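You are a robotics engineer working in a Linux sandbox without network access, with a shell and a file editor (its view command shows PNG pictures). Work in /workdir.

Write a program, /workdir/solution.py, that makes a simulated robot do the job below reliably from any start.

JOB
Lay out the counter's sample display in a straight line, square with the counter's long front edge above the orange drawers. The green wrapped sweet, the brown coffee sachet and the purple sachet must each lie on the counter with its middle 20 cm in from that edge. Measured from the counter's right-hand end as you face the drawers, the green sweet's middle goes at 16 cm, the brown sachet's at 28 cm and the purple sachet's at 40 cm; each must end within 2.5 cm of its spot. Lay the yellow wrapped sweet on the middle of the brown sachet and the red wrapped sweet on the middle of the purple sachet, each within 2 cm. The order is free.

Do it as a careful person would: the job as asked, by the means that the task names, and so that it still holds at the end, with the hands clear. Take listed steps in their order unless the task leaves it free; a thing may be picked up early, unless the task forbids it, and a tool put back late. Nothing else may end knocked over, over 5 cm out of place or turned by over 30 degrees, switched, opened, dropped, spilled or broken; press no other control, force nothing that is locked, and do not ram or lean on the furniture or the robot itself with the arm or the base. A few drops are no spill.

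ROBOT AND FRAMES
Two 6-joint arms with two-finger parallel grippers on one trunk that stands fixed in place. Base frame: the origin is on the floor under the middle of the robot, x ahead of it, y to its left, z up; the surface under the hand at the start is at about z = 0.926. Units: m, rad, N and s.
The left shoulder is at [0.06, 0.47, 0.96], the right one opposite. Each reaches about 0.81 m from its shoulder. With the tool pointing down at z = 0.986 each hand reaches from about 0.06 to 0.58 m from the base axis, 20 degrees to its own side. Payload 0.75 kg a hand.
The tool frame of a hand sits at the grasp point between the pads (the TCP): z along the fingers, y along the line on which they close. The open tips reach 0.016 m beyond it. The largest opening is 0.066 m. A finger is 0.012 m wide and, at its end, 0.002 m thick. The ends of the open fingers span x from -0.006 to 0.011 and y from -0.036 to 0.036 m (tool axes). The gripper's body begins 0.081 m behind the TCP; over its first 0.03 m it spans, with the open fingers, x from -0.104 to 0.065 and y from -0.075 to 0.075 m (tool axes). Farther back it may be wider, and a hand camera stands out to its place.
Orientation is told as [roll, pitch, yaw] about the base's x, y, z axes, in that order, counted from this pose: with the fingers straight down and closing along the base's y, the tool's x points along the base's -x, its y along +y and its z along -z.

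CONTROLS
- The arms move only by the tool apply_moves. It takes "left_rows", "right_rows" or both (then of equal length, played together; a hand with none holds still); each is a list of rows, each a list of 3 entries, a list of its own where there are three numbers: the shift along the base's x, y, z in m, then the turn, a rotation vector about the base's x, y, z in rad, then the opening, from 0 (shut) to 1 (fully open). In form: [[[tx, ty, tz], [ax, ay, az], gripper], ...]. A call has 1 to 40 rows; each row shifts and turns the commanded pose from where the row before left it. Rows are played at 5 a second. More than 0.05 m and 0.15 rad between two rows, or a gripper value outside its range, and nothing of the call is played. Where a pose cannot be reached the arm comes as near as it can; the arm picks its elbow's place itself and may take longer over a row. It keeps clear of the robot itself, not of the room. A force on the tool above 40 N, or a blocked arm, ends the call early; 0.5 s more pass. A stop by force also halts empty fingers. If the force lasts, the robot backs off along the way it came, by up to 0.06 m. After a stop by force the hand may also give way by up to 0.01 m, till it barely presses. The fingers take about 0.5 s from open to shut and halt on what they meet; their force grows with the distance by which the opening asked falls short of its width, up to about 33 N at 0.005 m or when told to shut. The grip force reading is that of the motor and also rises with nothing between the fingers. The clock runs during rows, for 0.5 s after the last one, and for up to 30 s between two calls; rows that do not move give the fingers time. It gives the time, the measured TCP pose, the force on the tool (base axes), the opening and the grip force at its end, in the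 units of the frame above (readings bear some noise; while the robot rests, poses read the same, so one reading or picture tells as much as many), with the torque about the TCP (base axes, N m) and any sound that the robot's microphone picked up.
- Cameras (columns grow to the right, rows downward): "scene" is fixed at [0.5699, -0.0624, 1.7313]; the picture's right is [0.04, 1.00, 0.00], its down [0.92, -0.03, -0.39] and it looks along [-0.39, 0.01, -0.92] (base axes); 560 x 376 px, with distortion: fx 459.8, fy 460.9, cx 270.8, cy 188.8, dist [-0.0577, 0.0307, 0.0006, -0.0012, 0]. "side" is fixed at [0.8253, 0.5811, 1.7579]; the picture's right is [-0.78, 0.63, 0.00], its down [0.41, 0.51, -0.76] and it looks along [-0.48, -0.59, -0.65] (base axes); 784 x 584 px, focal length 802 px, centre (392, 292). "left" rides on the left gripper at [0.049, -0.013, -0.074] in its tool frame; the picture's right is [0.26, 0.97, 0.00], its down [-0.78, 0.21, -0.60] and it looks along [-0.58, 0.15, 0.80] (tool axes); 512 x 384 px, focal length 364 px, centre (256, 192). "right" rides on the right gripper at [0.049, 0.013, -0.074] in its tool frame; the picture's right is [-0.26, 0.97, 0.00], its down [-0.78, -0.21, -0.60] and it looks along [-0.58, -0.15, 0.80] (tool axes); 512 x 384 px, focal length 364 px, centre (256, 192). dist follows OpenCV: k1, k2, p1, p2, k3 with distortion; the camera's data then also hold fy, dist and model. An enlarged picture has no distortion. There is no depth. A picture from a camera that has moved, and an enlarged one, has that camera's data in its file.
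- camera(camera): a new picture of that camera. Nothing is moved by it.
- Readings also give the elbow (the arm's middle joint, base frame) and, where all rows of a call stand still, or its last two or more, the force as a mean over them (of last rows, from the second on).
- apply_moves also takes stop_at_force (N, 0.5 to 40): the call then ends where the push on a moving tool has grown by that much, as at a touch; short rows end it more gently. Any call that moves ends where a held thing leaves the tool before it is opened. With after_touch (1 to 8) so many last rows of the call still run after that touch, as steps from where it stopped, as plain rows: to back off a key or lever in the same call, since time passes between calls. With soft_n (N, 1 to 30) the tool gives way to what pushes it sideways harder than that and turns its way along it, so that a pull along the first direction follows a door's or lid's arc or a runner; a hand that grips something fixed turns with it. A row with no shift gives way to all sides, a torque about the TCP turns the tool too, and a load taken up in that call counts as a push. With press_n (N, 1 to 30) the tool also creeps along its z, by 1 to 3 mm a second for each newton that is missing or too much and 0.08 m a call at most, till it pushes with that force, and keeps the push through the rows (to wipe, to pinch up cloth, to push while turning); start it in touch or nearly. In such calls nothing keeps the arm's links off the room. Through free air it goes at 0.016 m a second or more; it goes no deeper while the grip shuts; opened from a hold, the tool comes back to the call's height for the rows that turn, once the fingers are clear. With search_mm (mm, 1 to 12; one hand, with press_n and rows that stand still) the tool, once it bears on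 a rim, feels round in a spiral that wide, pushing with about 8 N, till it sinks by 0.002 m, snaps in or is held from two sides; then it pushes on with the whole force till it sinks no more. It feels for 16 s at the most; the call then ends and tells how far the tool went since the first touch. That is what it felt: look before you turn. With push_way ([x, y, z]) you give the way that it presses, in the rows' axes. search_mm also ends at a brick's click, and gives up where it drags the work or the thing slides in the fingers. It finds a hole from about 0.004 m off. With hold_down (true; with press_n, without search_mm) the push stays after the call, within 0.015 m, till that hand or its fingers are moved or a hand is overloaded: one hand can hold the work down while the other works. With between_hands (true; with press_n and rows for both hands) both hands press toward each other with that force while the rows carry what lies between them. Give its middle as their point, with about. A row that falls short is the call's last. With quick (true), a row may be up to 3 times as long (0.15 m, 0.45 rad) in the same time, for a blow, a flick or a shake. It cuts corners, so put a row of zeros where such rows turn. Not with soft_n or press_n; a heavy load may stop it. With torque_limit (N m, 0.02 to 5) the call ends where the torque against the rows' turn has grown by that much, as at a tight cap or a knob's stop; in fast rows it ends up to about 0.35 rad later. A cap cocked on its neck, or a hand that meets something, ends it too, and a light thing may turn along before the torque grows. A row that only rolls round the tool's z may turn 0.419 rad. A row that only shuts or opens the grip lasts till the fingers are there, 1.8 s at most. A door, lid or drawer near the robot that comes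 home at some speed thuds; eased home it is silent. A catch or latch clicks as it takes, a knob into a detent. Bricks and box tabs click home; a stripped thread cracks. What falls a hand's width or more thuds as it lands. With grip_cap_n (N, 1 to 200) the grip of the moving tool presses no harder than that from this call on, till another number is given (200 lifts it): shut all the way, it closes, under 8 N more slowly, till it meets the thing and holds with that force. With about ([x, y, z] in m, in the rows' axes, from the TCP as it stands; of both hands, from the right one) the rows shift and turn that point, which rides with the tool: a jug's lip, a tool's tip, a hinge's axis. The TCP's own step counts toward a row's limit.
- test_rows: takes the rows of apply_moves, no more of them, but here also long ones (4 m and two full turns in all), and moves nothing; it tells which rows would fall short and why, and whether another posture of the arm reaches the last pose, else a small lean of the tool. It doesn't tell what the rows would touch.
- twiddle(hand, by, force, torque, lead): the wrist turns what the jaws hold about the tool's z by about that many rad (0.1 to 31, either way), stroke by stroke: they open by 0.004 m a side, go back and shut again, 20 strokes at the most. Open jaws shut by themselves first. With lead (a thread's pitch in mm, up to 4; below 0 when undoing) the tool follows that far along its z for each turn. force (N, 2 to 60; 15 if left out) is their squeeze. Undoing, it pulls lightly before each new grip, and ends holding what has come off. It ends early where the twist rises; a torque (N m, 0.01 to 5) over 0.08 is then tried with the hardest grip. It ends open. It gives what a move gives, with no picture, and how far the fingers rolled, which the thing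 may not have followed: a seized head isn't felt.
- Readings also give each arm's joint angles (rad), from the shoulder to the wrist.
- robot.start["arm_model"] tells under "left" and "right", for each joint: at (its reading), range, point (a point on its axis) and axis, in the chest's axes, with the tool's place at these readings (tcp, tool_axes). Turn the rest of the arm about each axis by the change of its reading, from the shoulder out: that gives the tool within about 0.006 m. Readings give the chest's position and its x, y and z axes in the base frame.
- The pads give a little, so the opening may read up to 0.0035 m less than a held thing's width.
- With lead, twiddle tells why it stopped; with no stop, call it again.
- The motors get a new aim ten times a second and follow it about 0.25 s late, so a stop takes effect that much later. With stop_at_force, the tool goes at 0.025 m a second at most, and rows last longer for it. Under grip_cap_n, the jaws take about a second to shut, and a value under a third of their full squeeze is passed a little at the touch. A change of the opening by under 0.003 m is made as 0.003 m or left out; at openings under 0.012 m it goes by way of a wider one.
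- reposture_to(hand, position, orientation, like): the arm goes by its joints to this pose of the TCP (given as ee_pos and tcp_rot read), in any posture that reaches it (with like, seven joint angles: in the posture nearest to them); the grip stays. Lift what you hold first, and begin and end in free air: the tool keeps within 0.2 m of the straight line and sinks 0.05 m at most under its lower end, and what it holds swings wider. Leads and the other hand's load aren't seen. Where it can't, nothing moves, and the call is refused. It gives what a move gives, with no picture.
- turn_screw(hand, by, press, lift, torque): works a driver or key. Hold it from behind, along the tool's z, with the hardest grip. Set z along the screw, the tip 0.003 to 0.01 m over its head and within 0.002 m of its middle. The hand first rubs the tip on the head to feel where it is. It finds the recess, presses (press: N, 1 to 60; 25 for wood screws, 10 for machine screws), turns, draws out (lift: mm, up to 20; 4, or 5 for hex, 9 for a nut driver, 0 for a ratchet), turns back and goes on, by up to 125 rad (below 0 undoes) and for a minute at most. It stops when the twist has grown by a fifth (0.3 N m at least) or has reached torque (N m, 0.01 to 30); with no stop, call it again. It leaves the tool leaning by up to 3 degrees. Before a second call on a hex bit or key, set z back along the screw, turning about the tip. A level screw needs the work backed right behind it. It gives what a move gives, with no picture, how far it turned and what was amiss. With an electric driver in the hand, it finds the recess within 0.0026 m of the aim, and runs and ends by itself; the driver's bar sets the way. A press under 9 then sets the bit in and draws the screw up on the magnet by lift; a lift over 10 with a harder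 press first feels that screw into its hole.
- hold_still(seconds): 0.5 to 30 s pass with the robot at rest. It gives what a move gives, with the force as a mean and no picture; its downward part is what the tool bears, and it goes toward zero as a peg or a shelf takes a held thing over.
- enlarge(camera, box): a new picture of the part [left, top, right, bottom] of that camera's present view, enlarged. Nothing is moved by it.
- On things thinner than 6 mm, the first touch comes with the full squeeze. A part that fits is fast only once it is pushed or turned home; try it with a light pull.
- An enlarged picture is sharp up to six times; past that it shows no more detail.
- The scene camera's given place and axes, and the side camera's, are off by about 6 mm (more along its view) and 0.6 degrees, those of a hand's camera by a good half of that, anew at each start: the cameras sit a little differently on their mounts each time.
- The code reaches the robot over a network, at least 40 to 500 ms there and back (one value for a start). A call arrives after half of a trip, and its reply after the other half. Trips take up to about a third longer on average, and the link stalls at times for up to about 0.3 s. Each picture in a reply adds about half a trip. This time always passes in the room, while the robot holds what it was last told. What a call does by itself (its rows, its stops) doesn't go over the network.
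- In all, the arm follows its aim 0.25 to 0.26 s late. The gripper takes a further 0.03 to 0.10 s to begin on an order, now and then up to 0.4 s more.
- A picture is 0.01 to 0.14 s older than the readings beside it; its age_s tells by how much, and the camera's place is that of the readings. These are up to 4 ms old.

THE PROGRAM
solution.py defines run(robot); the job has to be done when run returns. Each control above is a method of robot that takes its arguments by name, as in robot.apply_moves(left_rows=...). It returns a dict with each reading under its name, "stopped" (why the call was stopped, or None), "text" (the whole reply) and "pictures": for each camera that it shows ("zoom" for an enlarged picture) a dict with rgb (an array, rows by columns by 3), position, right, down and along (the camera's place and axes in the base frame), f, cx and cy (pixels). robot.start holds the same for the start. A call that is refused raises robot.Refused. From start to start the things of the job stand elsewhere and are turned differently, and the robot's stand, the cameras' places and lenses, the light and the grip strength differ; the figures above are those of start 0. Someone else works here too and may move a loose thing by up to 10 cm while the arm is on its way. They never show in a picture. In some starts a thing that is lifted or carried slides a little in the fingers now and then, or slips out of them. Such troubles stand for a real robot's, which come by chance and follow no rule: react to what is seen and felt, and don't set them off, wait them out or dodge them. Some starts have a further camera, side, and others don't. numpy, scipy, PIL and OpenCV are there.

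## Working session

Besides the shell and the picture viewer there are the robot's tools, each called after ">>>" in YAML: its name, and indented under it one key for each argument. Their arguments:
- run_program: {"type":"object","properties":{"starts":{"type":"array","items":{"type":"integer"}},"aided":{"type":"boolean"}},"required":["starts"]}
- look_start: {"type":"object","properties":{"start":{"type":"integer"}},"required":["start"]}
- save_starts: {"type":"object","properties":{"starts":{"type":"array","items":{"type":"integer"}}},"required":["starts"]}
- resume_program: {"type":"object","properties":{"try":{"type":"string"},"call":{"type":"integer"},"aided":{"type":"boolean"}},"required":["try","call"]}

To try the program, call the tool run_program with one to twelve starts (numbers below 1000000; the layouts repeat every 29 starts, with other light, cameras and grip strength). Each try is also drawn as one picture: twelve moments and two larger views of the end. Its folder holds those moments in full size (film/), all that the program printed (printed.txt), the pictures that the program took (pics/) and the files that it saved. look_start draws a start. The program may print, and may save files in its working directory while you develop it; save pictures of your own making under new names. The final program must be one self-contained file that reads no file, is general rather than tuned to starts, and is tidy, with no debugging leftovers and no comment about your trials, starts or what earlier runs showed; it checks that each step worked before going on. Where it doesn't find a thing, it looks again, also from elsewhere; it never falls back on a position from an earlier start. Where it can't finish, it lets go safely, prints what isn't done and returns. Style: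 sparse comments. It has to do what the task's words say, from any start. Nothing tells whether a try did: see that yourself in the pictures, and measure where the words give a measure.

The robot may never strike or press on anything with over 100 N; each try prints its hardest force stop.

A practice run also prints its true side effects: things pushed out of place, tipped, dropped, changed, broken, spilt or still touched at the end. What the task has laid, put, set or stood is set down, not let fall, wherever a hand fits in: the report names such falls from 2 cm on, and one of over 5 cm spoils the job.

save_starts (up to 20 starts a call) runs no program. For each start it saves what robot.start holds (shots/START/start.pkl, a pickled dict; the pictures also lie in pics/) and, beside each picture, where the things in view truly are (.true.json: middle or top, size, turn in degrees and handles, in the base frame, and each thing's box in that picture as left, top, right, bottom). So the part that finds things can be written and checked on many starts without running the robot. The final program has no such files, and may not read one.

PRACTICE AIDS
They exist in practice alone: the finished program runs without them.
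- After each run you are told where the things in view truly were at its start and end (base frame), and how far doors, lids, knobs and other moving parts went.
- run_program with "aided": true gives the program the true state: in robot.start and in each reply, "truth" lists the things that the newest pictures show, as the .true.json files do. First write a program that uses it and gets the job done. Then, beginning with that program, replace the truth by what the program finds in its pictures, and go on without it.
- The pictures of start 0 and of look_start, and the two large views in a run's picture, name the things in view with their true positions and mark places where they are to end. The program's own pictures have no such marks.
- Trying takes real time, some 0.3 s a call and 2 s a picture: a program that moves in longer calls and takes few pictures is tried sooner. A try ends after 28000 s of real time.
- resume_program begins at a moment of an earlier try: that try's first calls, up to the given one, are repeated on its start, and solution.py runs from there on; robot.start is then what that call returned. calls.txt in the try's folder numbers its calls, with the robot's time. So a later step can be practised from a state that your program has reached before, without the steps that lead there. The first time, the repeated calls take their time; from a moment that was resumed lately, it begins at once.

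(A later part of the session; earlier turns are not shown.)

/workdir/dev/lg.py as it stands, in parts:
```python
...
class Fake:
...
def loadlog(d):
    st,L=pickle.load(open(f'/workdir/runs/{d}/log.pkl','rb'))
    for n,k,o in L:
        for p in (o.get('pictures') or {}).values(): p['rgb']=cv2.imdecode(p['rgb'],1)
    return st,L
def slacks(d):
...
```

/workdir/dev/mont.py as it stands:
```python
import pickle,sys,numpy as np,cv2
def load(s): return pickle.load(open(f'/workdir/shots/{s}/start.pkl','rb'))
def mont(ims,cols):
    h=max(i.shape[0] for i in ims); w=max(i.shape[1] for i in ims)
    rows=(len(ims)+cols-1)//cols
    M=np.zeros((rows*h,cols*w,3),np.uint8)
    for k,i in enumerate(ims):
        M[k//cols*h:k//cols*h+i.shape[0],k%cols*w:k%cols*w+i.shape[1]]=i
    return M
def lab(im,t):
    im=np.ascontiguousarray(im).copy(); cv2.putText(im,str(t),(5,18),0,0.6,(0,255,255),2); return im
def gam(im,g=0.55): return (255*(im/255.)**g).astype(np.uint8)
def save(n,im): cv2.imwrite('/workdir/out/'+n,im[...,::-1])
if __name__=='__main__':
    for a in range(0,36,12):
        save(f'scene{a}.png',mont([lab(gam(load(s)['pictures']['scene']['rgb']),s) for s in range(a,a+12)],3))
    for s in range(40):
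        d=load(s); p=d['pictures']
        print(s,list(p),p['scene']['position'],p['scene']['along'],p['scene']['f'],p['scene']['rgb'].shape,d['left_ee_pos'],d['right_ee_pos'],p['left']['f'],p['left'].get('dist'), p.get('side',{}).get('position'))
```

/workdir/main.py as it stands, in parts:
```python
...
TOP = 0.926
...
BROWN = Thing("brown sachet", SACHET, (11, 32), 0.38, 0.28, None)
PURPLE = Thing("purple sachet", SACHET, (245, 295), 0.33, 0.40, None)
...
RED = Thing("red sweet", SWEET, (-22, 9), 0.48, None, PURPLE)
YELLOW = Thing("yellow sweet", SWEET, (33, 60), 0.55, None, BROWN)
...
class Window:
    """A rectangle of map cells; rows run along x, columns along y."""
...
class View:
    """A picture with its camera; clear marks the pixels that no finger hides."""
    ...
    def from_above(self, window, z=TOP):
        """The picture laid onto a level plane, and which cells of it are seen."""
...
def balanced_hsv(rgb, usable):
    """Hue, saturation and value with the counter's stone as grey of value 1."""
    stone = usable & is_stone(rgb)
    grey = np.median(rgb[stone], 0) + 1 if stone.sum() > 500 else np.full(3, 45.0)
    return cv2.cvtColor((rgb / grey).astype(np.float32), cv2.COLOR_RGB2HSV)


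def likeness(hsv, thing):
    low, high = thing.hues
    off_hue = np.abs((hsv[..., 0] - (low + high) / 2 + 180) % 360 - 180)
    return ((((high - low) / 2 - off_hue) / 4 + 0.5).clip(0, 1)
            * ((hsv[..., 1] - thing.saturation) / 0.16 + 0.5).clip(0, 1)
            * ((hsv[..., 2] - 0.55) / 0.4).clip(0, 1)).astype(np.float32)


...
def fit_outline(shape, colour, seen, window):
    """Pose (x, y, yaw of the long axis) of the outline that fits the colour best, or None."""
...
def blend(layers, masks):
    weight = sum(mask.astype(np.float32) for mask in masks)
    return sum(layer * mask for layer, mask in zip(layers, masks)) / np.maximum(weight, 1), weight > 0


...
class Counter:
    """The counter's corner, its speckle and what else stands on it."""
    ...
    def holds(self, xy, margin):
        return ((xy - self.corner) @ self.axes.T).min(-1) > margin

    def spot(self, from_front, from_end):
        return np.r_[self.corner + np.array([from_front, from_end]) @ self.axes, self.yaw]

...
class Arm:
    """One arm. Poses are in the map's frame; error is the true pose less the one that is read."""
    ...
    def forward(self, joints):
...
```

```bash
cd /workdir && cat > dev/d6.py <<'E'
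from lg import *
for s in (2,3,5,6):
    S=slacks(f'008_start{s}'); st,_=pickle.load(open(f'runs/008_start{s}/log.pkl','rb'))
    for side in ('right','left'):
        A=Arm(Fake(st),side); R=S[side][1:]; k=[0,1,3,4,5,6]
        for b in range(6):
            g=R[6*b+1:6*b+5]; sl=np.array([r['slack'][k] for r in g])*1000*[1,1,-1,1,1,1]
            q=g[0]['q']*0.5+g[1]['q']*0.5; p,ax,J=A.forward(q)
            w=p-A.tool_length*ax[:,2]
            f=(sl[0]+sl[2]-sl[1]-sl[3])/4; m=sl.mean(0)*[1,1,-1,1,1,1]
            print(s,side[0],'lever sh %.2f el %.2f wr %.2f'%tuple(np.abs(J[2,[1,3,5]])),'f',f,'mid',m,'rep',(sl[0]-sl[2])[1:3])
E
cd dev && sed -i "s#f'runs/#f'/workdir/runs/#" d6.py && python3 d6.py
```

```text
2 r lever sh 0.20 el 0.29 wr 0.00 f [ 0.1 11.1  7.7  3.8  4.  -1.8] mid [ 22.5  -9.4  18.9 -19.6 -20.4  18. ] rep [1.6 2.8]
2 r lever sh 0.30 el 0.30 wr 0.00 f [ 2.2 14.7  9.9  4.4  6.9  1. ] mid [ 11.9  -3.5   6.8 -18.8 -22.8  15. ] rep [-2.8 -5.6]
2 r lever sh 0.38 el 0.29 wr 0.00 f [ 0.6 16.5  8.4  3.1  4.1  0.4] mid [ 5.   1.1 -9.5 -7.2  0.8  6.1] rep [-2.7 -2.3]
2 r lever sh 0.45 el 0.31 wr 0.01 f [ 1.6 18.8  9.3  2.8  5.1  2.2] mid [ -5.4  -2.2 -12.8   3.7   4.4  -2.7] rep [1.7 2.3]
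2 r lever sh 0.50 el 0.33 wr 0.03 f [ 2.6 21.  11.   2.4  7.8  2.2] mid [ -1.   -1.  -20.8  -1.8  10.5  -1.4] rep [3.6 5.4]
2 r lever sh 0.55 el 0.34 wr 0.04 f [ 1.2 19.6  7.7  5.4  2.7  0.4] mid [ -3.3  -2.2 -29.4   0.6  15.   -5.4] rep [-4.6 -7.1]
2 l lever sh 0.20 el 0.29 wr 0.00 f [-0.4 12.5  7.1  3.8  3.5 -2.4] mid [ 35.  -16.2  34.9 -26.9 -33.2  29.4] rep [2.4 1. ]
2 l lever sh 0.30 el 0.29 wr 0.01 f [ 2.5 12.8  5.7  2.4  3.5  2.2] mid [-14.2   1.2  11.7  24.5 -24.6 -14.5] rep [-1.5 -1.1]
2 l lever sh 0.38 el 0.29 wr 0.01 f [ 1.9 18.2  8.8  3.8  3.7  3.7] mid [  9.9   0.9  -0.5 -14.   -4.6  10.5] rep [2.7 3. ]
2 l lever sh 0.45 el 0.31 wr 0.01 f [ 1.7 17.5  6.7  5.1  1.8  3.6] mid [-0.9  1.5 -8.9  0.8  2.6  2.2] rep [-1.5 -1.3]
2 l lever sh 0.50 el 0.33 wr 0.03 f [ 1.7 24.  13.6  4.5  8.9  1.8] mid [  1.1  -0.6 -14.9  -5.1  10.    6.5] rep [3.5 4.4]
2 l lever sh 0.55 el 0.34 wr 0.04 f [ 1.4 20.2  6.5  3.7  1.2  0.9] mid [  0.7   0.1 -24.   -3.2  14.1   3.7] rep [-4.4 -5.8]
3 r lever sh 0.20 el 0.29 wr 0.00 f [ 0.6  7.7  6.   3.4  3.2 -3. ] mid [ 21.7  -7.6  15.6 -20.8 -17.9  17.7] rep [-6.2 -3.2]
3 r lever sh 0.31 el 0.30 wr 0.00 f [ 0.3 15.3 11.2  3.3  5.9 -1.7] mid [ 14.9  -8.6   8.9 -19.9 -18.8  18.9] rep [ 0.8 -1.3]
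3 r lever sh 0.38 el 0.29 wr 0.00 f [ 2.  17.  10.5  3.1  7.1  2.2] mid [ 5.1 -3.  -0.3 -7.1 -2.4  6.9] rep [ -8.1 -11.1]
3 r lever sh 0.45 el 0.31 wr 0.01 f [ 2.3 17.3  5.7  1.4  3.3  3.1] mid [-4.1 -5.9 -6.8  4.9  0.3  0.6] rep [-1.2 -1.8]
3 r lever sh 0.50 el 0.33 wr 0.03 f [ 2.2 19.3  8.7  5.6  4.5  2.9] mid [  0.6  -6.6 -12.9  -1.6   9.5   4.3] rep [4.  8.1]
3 r lever sh 0.55 el 0.34 wr 0.04 f [ 1.3 18.9  7.7  4.7  3.6 -0.3] mid [ -1.1  -6.  -19.8   0.2  13.3   0.6] rep [ -4.8 -12.7]
3 l lever sh 0.20 el 0.29 wr 0.00 f [ 3.  12.4  8.8  3.5  4.9  3.7] mid [-4.9  2.5  8.8  2.3 -6.3 -2.6] rep [-0.2  2.1]
3 l lever sh 0.31 el 0.29 wr 0.00 f [ 3.3 16.7 10.   2.1  6.2  3.3] mid [ -5.3 -24.8  30.4   4.5 -42.2  -2.3] rep [-0.4  0.8]
3 l lever sh 0.38 el 0.29 wr 0.01 f [ 0.6 17.9  6.9  5.3  3.5  3. ] mid [-11.6 -10.3   6.8  16.5 -13.1 -12.4] rep [-5.9 -4.8]
3 l lever sh 0.45 el 0.31 wr 0.01 f [ 3.9 18.7  6.7  1.5  2.9  3.7] mid [-10.4 -27.4  24.2  20.5 -30.7  -8.8] rep [8.1 7. ]
3 l lever sh 0.50 el 0.33 wr 0.03 f [ 4.9 20.7  6.8  2.7  2.3  6.9] mid [-11.2 -29.8  24.1  18.2 -27.9  -6.4] rep [-3.3 -8. ]
3 l lever sh 0.55 el 0.34 wr 0.04 f [ 3.8 22.   6.3  1.6  2.5  3.8] mid [ -9.3 -43.2  41.9  15.8 -37.7   5.8] rep [-1.6  1. ]
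5 r lever sh 0.20 el 0.29 wr 0.00 f [-1.1 13.9 10.9  5.1  4.3 -3.4] mid [ 28.5 -13.7  26.1 -23.8 -25.7  23.7] rep [ 1.  -1.2]
5 r lever sh 0.30 el 0.29 wr 0.00 f [ 1.  14.6  8.7  4.7  3.6 -1.8] mid [ 15.5  -8.9  17.8 -18.9 -35.   18.8] rep [0.2 3.7]
5 r lever sh 0.38 el 0.29 wr 0.00 f [ 1.3 18.9  9.6  4.7  4.8  1.7] mid [  8.    2.5  -0.6 -14.   -9.3   7.5] rep [-0.5  0.8]
5 r lever sh 0.45 el 0.31 wr 0.01 f [ 1.8 22.4 14.1  4.   7.8  1.4] mid [-1.8  0.1 -8.2 -1.3 -1.5  0.9] rep [3.6 2.1]
5 r lever sh 0.50 el 0.33 wr 0.03 f [ 1.1 23.5 13.4  4.4  6.3  0.7] mid [  1.2   1.4 -18.   -6.9   7.2   7.3] rep [ 6.7 14.7]
5 r lever sh 0.55 el 0.34 wr 0.04 f [ 2.  23.2 11.8  6.5  6.8  0.3] mid [ -1.3  -2.7 -18.1  -3.1   7.    3.1] rep [2.6 2.8]
5 l lever sh 0.21 el 0.29 wr 0.00 f [-1.3 11.9  8.8  3.1  3.3 -2. ] mid [ 24.5 -14.   26.2 -19.2 -27.3  21.5] rep [-0.8  1.6]
5 l lever sh 0.31 el 0.29 wr 0.01 f [ 1.7 15.4  8.3  2.7  4.3  2.2] mid [-13.   -4.7  12.1  19.8 -20.1 -14.8] rep [-3.6 -2.3]
5 l lever sh 0.38 el 0.29 wr 0.01 f [ 2.  17.2  8.7  3.9  4.2  1.2] mid [  7.8  -7.6   7.2 -12.7  -9.6   6.7] rep [ 0.4 -0.4]
5 l lever sh 0.45 el 0.31 wr 0.01 f [ 0.  18.   6.7  4.3  2.4  1.9] mid [ 0.1 -9.4  1.6 -1.6 -0.3  3.8] rep [0.1 0.9]
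5 l lever sh 0.50 el 0.33 wr 0.03 f [ 0.7 20.6  9.   5.3  4.3  1.9] mid [ 2.9 -7.4 -7.6 -7.9  7.6  7.6] rep [-1.6 -1.9]
5 l lever sh 0.55 el 0.34 wr 0.04 f [ 1.8 20.6  5.4  3.7  2.6  2.7] mid [  1.8 -11.8  -6.6  -8.8   5.1   9.7] rep [0.8 2.8]
6 r lever sh 0.20 el 0.29 wr 0.00 f [ 2.9  9.5  8.5  3.5  5.2 -1.3] mid [ 26.2  -6.6  19.3 -17.7 -22.2  23.2] rep [ 2.  -0.4]
6 r lever sh 0.30 el 0.30 wr 0.00 f [ 1.6 13.7  8.9  4.7  5.1  0.3] mid [ 14.7  -5.9  12.  -19.3 -26.7  16. ] rep [-2.7 -3.2]
6 r lever sh 0.38 el 0.30 wr 0.00 f [ 0.6 16.9 10.9  5.1  7.7  2. ] mid [  5.8   6.3 -11.4  -8.2   0.7   5.2] rep [1.3 4.6]
6 r lever sh 0.45 el 0.31 wr 0.01 f [ 3.2 16.3  5.4  2.9  2.1  2.6] mid [ -3.9   2.  -17.3   5.7   6.5  -1.5] rep [ -8.3 -13.7]
6 r lever sh 0.50 el 0.33 wr 0.03 f [ 2.8 20.6  7.8  3.9  4.4  5.4] mid [ -0.6   2.7 -25.4  -0.6  11.3   1.7] rep [ 9.7 12.9]
6 r lever sh 0.55 el 0.34 wr 0.04 f [ 2.7 22.6 14.1  5.2  8.4  0.5] mid [ -1.8  -0.6 -32.    1.4  14.5  -1.6] rep [ -5.7 -10.6]
6 l lever sh 0.20 el 0.29 wr 0.00 f [ 0.7 13.3  8.8  2.6  5.9 -2.2] mid [ 28.2 -17.7  32.2 -22.5 -29.9  23.5] rep [ 0.6 -4.5]
6 l lever sh 0.31 el 0.29 wr 0.01 f [ 2.5 15.6  8.   2.5  5.3  3. ] mid [-14.5  -0.9   7.4  19.6 -20.5 -16. ] rep [2.3 2.4]
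6 l lever sh 0.38 el 0.29 wr 0.01 f [ 0.6 21.3 10.8  4.   5.5  0.5] mid [ 3.3 -4.3  2.1 -9.2 -9.6  3.7] rep [-2.7  2.2]
6 l lever sh 0.45 el 0.31 wr 0.01 f [ 2.5 21.5  9.9  2.5  5.4  1.7] mid [-4.8 -3.8 -7.   0.7  1.5 -1.4] rep [-3.  -4.2]
6 l lever sh 0.50 el 0.33 wr 0.03 f [ 1.3 25.3 15.3  4.4  8.4 -0.5] mid [ -1.7  -4.7 -13.8  -6.5   6.8   4.1] rep [-1.3  3.8]
6 l lever sh 0.55 el 0.34 wr 0.04 f [ 1.5 24.3 11.3  3.8  4.2 -0.7] mid [ -1.5  -7.4 -15.7  -5.1   8.8   3.5] rep [-3.4 -2.2]
```

```bash
cd /workdir/dev && cat > d7.py <<'E'
from lg import *
for s in (2,3,5,6):
    S=slacks(f'008_start{s}'); st,_=pickle.load(open(f'/workdir/runs/008_start{s}/log.pkl','rb'))
    for side in ('right','left'):
        A=Arm(Fake(st),side); R=S[side][1:]; k=[0,1,3,4,5,6]
        print(s,side,st[side+'_ee_pos'],st[side+'_tcp_rot'])
        for b in range(6):
            g=R[6*b+1:6*b+5]
            d=np.mean([A.forward(r['q'])[2]@r['slack'] for r in g],0)
            print('    ',d[:3]*1000,d[3:]*1000)
E
python3 d7.py
```

```text
2 right [0.3021, -0.1848, 1.09] [-0.009, 0.007, 0.002]
     [ 0.4  0.7 -3.7] [-22.3  -0.8   0.5]
     [ 1.8  1.9 -1. ] [  0.5 -27.3  -0.4]
     [1.6 1.4 2.4] [ -3.5 -10.3  -0.3]
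     [2.  0.6 4.8] [10.2 -1.6 -3.5]
     [1.5 0.7 7.2] [ 7.1 -8.8 -1.8]
     [ 2.  -0.  10.6] [13.2 -8.1 -4.6]
2 left [0.2832, 0.0633, 1.0891] [0.013, 0.007, -0.002]
     [ 0.3 -2.1 -7. ] [30.5 -0.3 -0.1]
     [ 1.  -2.  -3.9] [-25.    9.5   2.7]
     [ 0.4 -1.4 -0.3] [ 11.6 -10.1  -0.9]
     [ 0.7 -1.1  2. ] [-4.5 -1.8  3.5]
     [ 0.6 -0.3  5.2] [-2.6 -8.   7.2]
     [ 0.6 -0.6  7.8] [-9.6 -8.2  8.7]
3 right [0.3139, -0.164, 1.0903] [-0.007, 0.007, 0.002]
     [ 0.4  0.2 -3.1] [-22.7   0.9  -0.5]
     [ 0.2  1.3 -0.1] [ -0.8 -27.4  -1.1]
     [-0.1  0.7  1.2] [-4.4 -8.4 -0.8]
     [1.  0.3 4.5] [12.9 -1.2 -4.9]
     [-0.1 -0.1  7.4] [ 7.7 -7.8 -5.6]
     [ 0.4 -0.5  9.5] [12.1 -6.5 -7. ]
3 left [0.3565, 0.6834, 1.0762] [-0.021, 0.031, 0.002]
     [ 0.2  0.6 -3.1] [-3.9  4.1  1.5]
     [ 0.   0.8 -1.6] [-29.  -22.3   3.1]
     [0.8 0.8 1.8] [-21.7  -7.3   0.8]
     [-0.2  1.3  4.4] [-36.8   4.4  -2.9]
     [0.4 2.5 7. ] [-34.4  -5.5  -2. ]
     [0.1 3.4 9.8] [-40.2  -5.   -2.7]
5 right [0.2735, -0.0968, 1.0896] [-0.012, 0.005, 0.0]
     [ 0.1  1.4 -4.9] [-27.   -1.1  -0.1]
     [ 0.7  2.3 -2.7] [  5.2 -32.   -0.7]
     [ 1.7  1.3 -0.8] [ -9.7 -13.2   2.2]
     [1.6 1.3 2.6] [ 7.8 -5.7 -2.1]
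     [1.6 1.1 5.4] [  4.9 -11.7  -7.4]
     [1.5 0.2 7.6] [ 12.  -10.   -6.8]
5 left [0.2725, 0.0999, 1.0895] [0.01, 0.005, 0.0]
     [ 0.4 -1.4 -4.9] [23.8 -4.5  1. ]
     [ 0.4 -0.6 -2.3] [-22.3   5.7   0.4]
     [-0.5 -0.4  0.7] [  7.7 -14.8  -2.5]
     [-0.2  0.9  3.8] [-6.9 -5.4  3.4]
     [-0.4  0.5  6.4] [ -2.8 -11.4   6.1]
     [0.  1.1 9.3] [-11.7 -14.8   9.5]
6 right [0.3096, -0.1724, 1.0902] [-0.007, 0.007, 0.002]
     [ 1.5  1.5 -4.3] [-20.   -0.5  -0.3]
     [ 0.9  2.  -1.9] [  0.8 -28.3   1.3]
     [2.2 1.9 1. ] [-6.  -7.7  1.7]
     [1.4 1.7 4.2] [ 9.6  1.  -3.8]
     [1.7 1.7 6.8] [ 8.7 -7.9 -4.7]
     [ 1.5  1.1 10.6] [16.5 -8.2 -6. ]
6 left [0.2783, 0.0822, 1.0898] [0.009, 0.005, -0.002]
     [-0.4 -1.7 -5.9] [27.1 -3.6 -0.1]
     [ 1.8 -1.3 -2.1] [-23.1   4.6   0.8]
     [ 1.2 -0.1  0.9] [  3.7 -14.8  -0.6]
     [2.  0.2 3.8] [-7.9 -3.8  3.5]
     [2.  0.7 7. ] [ -6.  -12.9   7. ]
     [1.4 1.  9.5] [-12.  -12.    8.4]
```

```bash
cd /workdir/dev && cat > d8.py <<'E'
from lg import *
from mont import *
st,L=loadlog('007_start2')
V=[View(o['pictures']['zoom']) for n,k,o in L[10:18]]
C=Counter(V)
V=[View(o['pictures']['zoom']) for n,k,o in L[300:303]]
W=Window(C.spot(0.2,0.28),0.2)
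tops=[v.from_above(W,TOP+0.006) for v in V]
cols=[balanced_hsv(rgb,seen&C.holds(W.xy,0)) for rgb,seen in tops]
rgb,_=blend([r.transpose(2,0,1) for r,_ in tops],[s_ for _,s_ in tops])
ims=[gam(rgb.transpose(1,2,0).clip(0,255))[130:270]]
for th in (PURPLE,BROWN,RED,YELLOW):
    col,seen=blend([likeness(h,th) for h in cols],[s_ for _,s_ in tops])
    ims.append(np.dstack([(col*255).astype(np.uint8)]*3)[130:270])
    print(th.name,fit_outline(th.shape,col,seen,W))
A=cv2.resize(mont(ims,3),None,fx=1.28,fy=1.28)
H=mont([lab(gam(list(L[i-1][2]['pictures'].values())[0]['rgb']),i) for i in (43,77,105,131,187,124)],3)
save('a.png',np.vstack([A[:,:1536],H]))
print([v.rgb.shape for v in V],[v.f for v in V])
E
python3 d8.py
```

```text
purple sachet None
brown sachet [ 0.4 -0.1  0. ]
red sweet [ 0.4  0.  -0. ]
yellow sweet [ 0.4 -0.1  0. ]
[(375, 560, 3), (375, 560, 3), (375, 560, 3)] [837.0, 813.0, 788.9]
```

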